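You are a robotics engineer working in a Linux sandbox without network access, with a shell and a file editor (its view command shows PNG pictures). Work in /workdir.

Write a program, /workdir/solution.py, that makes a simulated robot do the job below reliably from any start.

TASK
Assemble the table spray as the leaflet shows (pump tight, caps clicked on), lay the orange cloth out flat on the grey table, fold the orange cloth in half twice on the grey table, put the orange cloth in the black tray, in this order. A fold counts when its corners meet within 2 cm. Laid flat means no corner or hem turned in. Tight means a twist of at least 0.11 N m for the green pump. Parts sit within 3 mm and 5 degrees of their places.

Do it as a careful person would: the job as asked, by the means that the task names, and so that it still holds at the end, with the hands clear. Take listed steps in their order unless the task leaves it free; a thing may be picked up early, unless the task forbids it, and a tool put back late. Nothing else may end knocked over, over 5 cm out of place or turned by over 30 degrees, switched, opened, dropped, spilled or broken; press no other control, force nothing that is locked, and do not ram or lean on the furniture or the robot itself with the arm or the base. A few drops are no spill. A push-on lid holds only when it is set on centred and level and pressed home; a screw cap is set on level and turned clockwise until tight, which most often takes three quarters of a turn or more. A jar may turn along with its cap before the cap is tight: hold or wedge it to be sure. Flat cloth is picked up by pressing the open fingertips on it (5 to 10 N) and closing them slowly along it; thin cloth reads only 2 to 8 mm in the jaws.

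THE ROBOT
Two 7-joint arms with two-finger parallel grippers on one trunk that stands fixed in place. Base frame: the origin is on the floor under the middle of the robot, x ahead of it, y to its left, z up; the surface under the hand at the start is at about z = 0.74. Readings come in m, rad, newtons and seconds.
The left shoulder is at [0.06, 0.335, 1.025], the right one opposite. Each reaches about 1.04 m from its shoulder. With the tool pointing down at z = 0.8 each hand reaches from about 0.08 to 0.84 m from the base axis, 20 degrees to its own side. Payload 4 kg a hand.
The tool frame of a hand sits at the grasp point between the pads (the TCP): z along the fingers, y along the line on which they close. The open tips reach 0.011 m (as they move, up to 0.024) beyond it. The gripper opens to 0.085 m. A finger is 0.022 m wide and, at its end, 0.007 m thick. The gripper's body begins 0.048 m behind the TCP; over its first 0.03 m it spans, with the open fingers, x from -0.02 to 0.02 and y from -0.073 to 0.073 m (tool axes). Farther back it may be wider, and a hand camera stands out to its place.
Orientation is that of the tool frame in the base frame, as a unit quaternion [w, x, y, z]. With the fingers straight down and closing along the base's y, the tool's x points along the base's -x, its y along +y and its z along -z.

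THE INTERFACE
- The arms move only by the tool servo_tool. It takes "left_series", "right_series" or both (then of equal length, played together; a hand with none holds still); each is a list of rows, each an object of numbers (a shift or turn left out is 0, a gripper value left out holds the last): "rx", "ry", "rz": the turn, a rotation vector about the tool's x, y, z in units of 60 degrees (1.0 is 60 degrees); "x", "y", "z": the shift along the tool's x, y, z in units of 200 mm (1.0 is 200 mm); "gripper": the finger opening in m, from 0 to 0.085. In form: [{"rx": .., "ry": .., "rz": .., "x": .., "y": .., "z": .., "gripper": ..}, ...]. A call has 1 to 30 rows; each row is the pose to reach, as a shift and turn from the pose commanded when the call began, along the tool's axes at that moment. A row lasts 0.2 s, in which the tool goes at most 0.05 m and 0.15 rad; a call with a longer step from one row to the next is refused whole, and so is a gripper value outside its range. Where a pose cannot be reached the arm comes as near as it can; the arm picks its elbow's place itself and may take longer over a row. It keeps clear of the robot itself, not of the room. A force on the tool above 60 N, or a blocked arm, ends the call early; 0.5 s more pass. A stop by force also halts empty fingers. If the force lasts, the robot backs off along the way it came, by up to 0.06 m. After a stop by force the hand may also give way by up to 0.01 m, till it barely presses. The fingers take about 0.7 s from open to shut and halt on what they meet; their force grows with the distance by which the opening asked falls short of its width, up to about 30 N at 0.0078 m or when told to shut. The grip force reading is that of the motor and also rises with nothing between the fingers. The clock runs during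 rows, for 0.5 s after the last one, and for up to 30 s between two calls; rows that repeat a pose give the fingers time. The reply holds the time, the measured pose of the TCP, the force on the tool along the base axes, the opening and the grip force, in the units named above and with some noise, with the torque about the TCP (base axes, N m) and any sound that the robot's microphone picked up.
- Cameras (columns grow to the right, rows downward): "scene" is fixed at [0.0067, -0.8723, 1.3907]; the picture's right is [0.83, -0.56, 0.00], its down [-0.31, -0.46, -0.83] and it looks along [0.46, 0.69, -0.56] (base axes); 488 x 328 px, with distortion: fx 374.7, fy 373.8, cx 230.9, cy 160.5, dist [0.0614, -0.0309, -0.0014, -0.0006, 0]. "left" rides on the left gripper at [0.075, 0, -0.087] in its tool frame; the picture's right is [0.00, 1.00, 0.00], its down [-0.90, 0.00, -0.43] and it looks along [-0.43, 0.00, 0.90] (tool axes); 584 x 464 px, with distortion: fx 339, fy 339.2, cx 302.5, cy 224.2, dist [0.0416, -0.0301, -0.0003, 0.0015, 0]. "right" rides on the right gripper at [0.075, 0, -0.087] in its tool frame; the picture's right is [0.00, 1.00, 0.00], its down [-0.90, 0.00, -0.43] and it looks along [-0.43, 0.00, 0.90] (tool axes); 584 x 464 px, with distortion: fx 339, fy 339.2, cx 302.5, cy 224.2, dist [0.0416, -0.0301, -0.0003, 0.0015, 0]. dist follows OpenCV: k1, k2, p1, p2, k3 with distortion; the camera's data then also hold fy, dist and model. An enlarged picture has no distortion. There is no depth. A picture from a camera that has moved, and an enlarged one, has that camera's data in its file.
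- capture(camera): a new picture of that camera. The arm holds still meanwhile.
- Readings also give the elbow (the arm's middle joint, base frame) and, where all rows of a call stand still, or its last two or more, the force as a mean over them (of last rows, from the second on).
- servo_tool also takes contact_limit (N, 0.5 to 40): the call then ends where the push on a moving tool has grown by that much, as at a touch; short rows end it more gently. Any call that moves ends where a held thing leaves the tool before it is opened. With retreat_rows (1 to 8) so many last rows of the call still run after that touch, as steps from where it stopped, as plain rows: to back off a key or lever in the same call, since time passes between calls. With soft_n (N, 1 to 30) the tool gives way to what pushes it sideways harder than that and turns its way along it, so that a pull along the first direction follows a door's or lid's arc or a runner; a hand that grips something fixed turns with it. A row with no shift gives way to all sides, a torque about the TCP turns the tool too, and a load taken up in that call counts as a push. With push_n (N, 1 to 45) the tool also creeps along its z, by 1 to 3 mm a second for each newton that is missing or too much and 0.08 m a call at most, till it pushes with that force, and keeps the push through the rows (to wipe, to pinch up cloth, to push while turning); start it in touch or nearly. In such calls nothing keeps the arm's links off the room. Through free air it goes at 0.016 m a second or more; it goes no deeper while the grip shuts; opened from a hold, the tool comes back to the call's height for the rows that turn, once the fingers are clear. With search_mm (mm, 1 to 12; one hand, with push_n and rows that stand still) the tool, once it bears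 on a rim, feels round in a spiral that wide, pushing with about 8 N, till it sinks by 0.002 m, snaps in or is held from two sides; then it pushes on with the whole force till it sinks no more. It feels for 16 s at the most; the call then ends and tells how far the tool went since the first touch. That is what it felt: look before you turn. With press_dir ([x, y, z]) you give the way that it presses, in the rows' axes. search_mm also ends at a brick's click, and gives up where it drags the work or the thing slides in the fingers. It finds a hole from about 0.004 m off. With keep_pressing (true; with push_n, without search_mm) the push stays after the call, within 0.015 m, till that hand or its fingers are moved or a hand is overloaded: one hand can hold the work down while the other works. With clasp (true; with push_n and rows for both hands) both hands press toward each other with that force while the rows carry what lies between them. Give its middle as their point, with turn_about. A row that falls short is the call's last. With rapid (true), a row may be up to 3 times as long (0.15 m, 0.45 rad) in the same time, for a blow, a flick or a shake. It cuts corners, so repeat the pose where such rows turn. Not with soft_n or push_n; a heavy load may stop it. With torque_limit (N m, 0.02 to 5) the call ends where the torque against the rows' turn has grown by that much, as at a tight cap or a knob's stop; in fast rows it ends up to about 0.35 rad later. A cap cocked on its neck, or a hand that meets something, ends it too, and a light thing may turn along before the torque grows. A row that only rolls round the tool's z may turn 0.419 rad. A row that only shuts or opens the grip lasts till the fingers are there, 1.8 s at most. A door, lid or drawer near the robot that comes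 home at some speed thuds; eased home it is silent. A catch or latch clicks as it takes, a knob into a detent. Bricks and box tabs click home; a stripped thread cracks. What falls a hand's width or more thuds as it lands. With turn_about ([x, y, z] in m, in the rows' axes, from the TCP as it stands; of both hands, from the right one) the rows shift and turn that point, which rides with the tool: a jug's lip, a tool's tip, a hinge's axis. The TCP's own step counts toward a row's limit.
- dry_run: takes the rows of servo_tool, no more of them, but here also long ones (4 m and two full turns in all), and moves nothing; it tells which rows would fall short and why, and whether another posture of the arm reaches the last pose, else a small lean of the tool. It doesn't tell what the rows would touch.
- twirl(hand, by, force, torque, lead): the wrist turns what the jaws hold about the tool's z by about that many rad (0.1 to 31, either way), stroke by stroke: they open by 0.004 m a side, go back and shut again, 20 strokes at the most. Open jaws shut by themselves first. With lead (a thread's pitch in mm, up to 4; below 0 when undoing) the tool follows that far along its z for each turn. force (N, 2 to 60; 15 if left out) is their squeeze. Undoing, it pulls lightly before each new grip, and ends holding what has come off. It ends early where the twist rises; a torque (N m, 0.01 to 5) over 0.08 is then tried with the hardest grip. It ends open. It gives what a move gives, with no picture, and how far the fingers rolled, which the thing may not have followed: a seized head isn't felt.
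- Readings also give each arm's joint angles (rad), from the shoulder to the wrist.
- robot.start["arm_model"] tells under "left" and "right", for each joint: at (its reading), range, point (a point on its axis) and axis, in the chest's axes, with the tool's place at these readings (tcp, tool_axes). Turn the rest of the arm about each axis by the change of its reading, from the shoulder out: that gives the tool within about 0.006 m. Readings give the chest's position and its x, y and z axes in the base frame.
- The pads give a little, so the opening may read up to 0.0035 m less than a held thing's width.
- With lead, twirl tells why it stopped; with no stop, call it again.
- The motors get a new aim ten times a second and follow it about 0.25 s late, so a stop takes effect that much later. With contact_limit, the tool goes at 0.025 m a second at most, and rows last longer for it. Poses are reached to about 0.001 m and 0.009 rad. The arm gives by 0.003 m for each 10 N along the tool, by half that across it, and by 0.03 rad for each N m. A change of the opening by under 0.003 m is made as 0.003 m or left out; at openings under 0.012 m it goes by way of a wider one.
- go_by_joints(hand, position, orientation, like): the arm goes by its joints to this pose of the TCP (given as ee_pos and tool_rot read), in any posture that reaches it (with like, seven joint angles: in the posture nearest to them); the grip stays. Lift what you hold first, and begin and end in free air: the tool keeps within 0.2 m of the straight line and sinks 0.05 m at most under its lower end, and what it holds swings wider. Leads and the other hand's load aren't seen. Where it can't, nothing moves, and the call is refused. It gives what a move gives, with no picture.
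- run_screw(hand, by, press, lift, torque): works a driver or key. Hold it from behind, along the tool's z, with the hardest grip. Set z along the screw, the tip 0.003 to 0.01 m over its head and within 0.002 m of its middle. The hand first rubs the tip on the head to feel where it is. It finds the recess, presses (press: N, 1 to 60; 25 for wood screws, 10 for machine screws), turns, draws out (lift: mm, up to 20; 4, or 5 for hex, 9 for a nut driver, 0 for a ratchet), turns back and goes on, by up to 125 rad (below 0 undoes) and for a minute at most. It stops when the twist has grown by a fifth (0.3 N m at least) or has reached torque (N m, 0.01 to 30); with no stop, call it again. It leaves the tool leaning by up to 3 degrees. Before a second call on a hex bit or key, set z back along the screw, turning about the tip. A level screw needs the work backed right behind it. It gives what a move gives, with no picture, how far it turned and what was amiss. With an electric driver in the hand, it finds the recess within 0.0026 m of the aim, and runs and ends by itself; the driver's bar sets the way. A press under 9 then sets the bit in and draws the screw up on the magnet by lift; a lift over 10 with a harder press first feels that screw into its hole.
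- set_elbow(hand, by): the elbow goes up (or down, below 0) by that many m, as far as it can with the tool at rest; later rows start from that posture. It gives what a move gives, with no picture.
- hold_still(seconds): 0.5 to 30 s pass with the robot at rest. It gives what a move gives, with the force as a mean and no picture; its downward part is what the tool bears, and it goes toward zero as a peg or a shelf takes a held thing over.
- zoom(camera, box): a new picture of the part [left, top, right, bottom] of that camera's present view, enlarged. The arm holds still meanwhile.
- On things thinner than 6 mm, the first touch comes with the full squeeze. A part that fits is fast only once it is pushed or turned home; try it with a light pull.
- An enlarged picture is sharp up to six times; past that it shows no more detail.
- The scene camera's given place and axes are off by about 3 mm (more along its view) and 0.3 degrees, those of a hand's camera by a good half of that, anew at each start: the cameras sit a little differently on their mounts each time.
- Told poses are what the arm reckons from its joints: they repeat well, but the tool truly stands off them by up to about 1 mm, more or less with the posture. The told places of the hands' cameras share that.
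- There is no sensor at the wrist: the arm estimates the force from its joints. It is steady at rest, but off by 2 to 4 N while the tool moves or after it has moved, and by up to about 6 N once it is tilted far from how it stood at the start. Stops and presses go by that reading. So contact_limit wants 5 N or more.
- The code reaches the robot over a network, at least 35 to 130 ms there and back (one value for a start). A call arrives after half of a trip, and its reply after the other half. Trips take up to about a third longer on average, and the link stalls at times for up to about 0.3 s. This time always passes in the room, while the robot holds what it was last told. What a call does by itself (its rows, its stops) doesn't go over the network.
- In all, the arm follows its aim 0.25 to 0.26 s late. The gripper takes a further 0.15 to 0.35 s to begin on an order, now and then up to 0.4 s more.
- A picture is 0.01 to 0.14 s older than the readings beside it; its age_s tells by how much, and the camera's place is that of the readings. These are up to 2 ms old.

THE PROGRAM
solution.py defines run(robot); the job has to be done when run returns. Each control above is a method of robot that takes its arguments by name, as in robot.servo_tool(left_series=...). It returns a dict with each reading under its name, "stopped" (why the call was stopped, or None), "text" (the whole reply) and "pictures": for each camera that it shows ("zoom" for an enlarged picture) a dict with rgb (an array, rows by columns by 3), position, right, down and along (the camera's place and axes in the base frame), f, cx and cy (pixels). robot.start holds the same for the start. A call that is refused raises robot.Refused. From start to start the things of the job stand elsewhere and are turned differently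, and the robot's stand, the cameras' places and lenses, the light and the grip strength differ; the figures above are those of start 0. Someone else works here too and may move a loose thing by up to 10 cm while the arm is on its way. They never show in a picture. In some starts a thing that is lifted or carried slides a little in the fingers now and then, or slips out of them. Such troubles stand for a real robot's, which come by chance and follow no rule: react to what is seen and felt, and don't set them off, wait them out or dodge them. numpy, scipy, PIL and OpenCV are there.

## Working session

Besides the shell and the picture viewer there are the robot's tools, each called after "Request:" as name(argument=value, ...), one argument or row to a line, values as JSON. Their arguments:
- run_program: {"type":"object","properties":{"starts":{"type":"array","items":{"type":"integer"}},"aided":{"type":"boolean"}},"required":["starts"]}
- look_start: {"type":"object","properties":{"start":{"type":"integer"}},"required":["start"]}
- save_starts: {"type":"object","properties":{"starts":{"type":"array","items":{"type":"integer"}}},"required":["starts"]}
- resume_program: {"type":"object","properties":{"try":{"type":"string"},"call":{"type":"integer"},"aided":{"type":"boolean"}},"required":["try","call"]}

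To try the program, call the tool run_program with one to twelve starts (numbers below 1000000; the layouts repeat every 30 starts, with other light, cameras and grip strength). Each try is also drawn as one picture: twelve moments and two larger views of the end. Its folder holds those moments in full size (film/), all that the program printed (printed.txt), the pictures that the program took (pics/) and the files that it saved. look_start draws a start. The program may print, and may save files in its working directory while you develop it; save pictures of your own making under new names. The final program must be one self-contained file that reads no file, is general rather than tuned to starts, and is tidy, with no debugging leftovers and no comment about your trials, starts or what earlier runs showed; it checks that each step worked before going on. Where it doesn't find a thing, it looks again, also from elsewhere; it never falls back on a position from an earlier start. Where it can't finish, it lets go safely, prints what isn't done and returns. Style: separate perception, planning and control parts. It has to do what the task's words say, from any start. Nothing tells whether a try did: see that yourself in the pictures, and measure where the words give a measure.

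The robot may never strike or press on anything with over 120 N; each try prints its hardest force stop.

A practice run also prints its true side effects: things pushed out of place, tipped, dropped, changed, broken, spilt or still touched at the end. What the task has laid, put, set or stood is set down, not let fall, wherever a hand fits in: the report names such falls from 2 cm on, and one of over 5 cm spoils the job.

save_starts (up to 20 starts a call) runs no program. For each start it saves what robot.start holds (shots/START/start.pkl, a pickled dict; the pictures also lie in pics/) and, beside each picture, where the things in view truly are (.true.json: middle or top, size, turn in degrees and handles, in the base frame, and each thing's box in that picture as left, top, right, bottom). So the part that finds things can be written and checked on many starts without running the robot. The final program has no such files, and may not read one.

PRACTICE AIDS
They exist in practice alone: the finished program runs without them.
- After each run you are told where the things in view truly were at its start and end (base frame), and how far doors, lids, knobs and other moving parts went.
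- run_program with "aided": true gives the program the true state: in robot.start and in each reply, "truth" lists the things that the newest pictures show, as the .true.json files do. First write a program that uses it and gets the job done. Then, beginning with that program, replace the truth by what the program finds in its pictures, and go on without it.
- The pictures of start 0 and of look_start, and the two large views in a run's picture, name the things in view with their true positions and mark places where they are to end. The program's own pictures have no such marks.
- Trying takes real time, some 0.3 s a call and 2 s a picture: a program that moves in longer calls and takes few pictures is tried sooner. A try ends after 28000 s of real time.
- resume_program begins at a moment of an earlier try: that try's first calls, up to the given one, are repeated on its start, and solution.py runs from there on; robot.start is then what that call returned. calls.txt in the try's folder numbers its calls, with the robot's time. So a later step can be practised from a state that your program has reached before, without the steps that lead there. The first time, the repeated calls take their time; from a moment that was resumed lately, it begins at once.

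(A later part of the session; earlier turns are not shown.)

View /workdir/v/a.png

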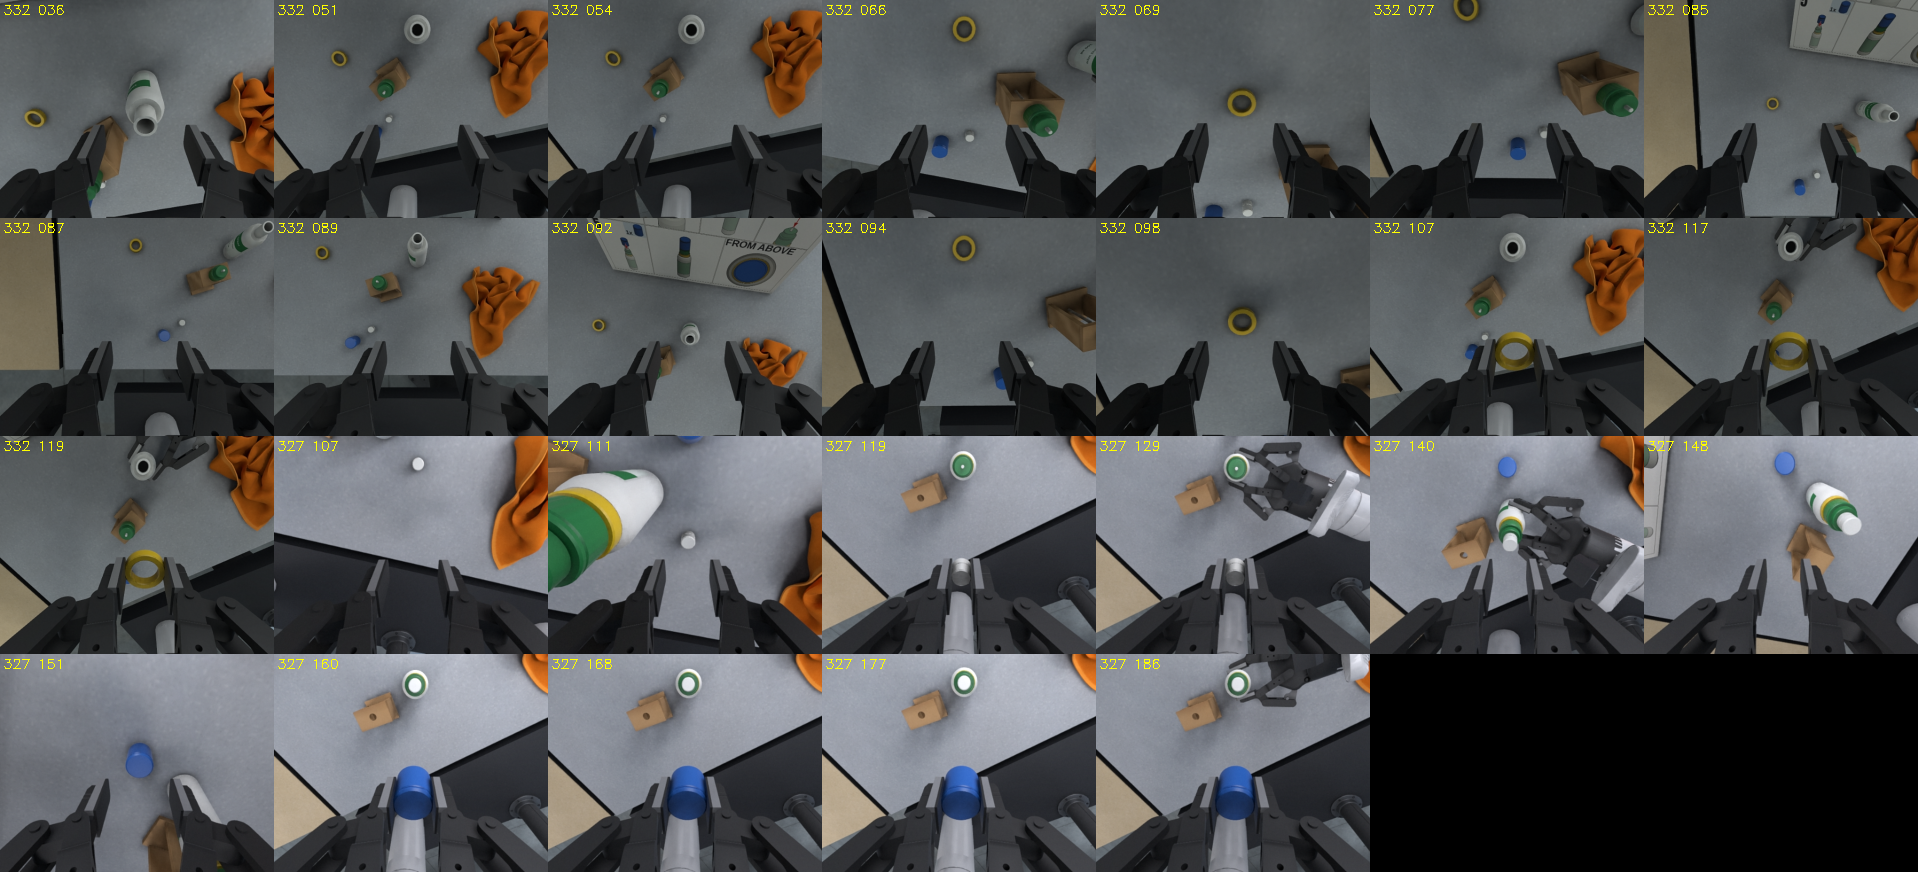

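View /workdir/v/b.png

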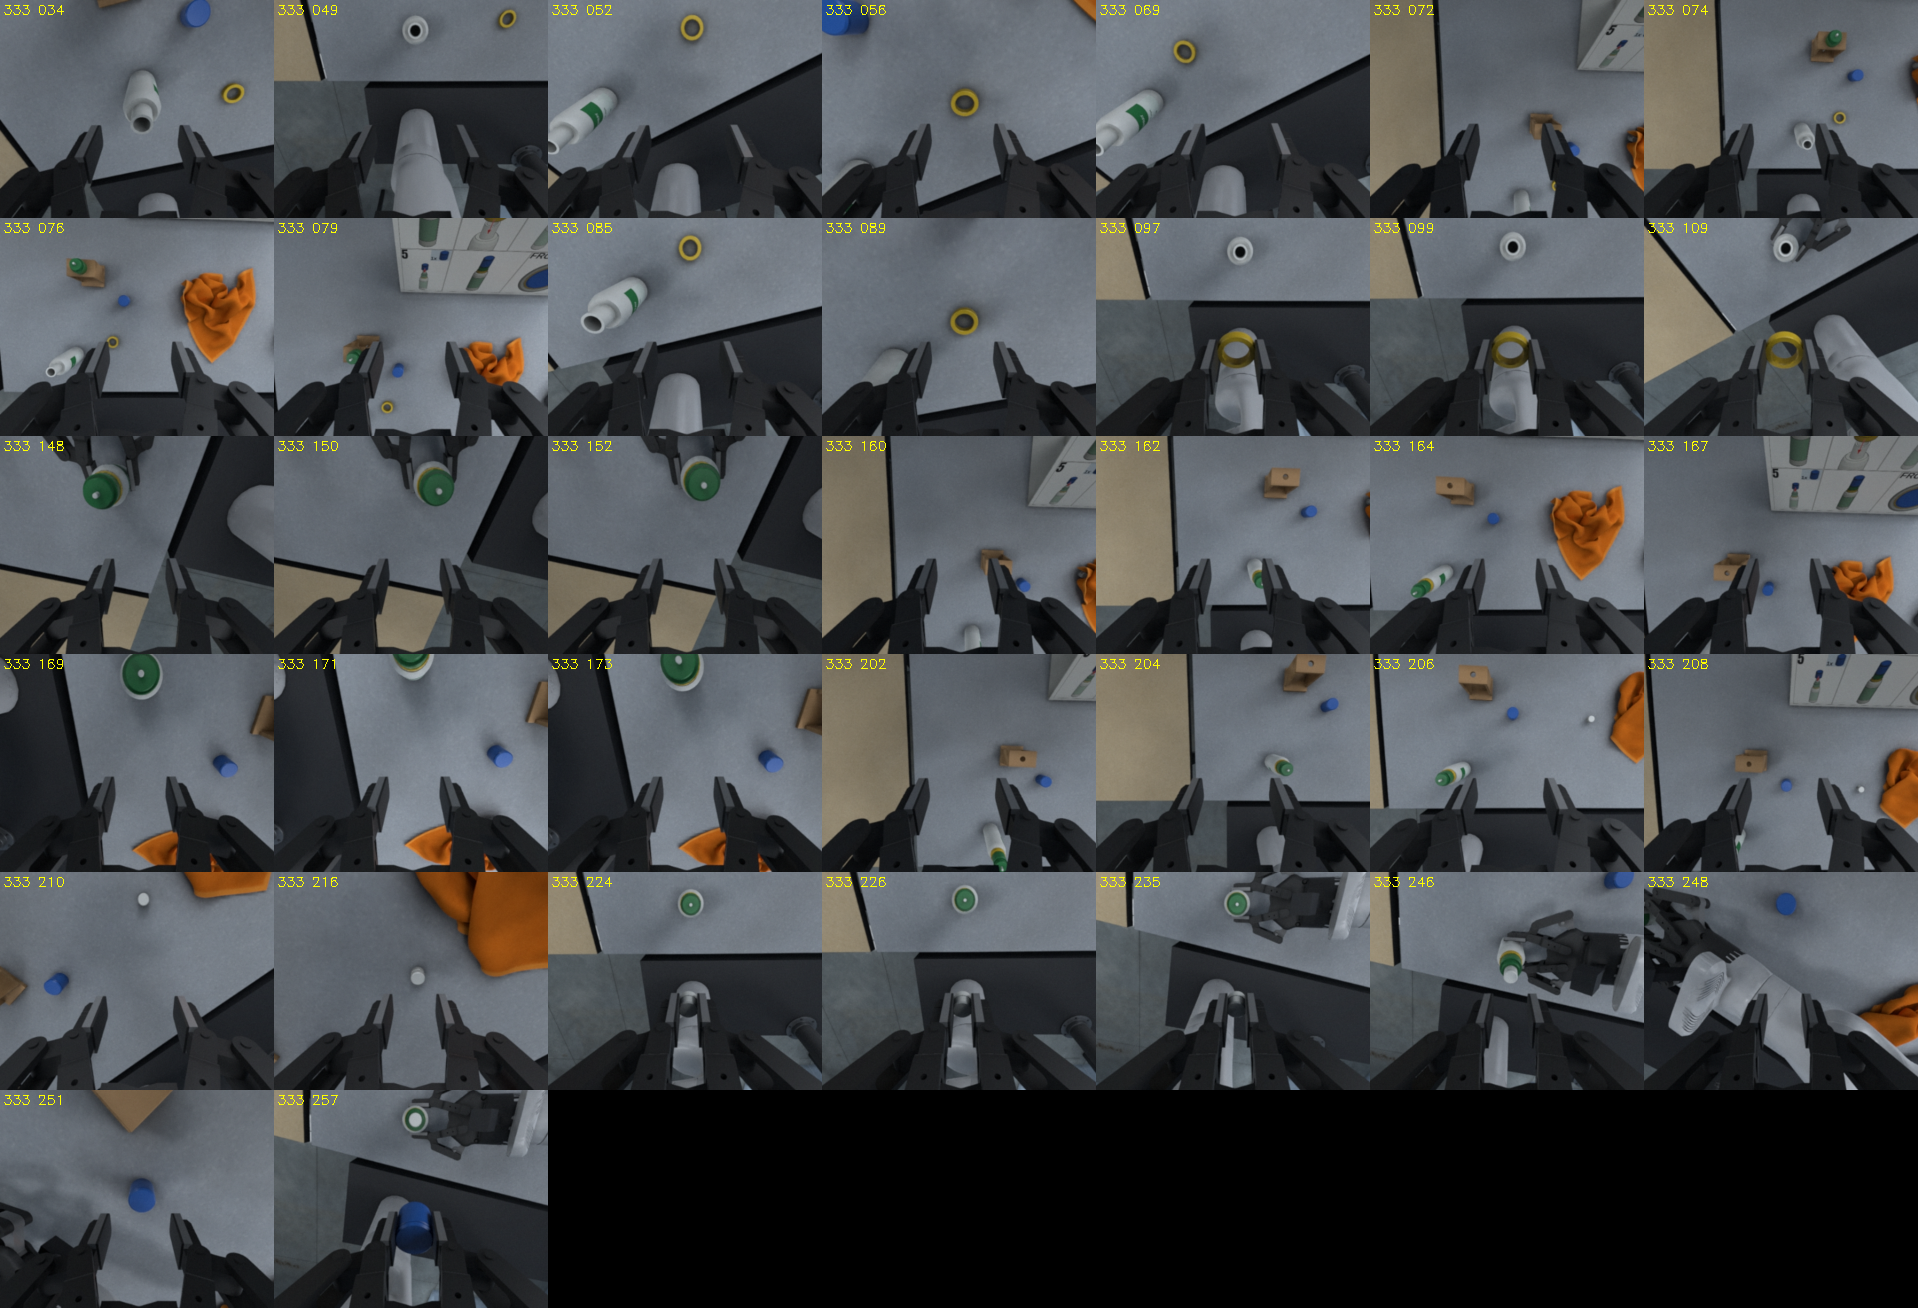

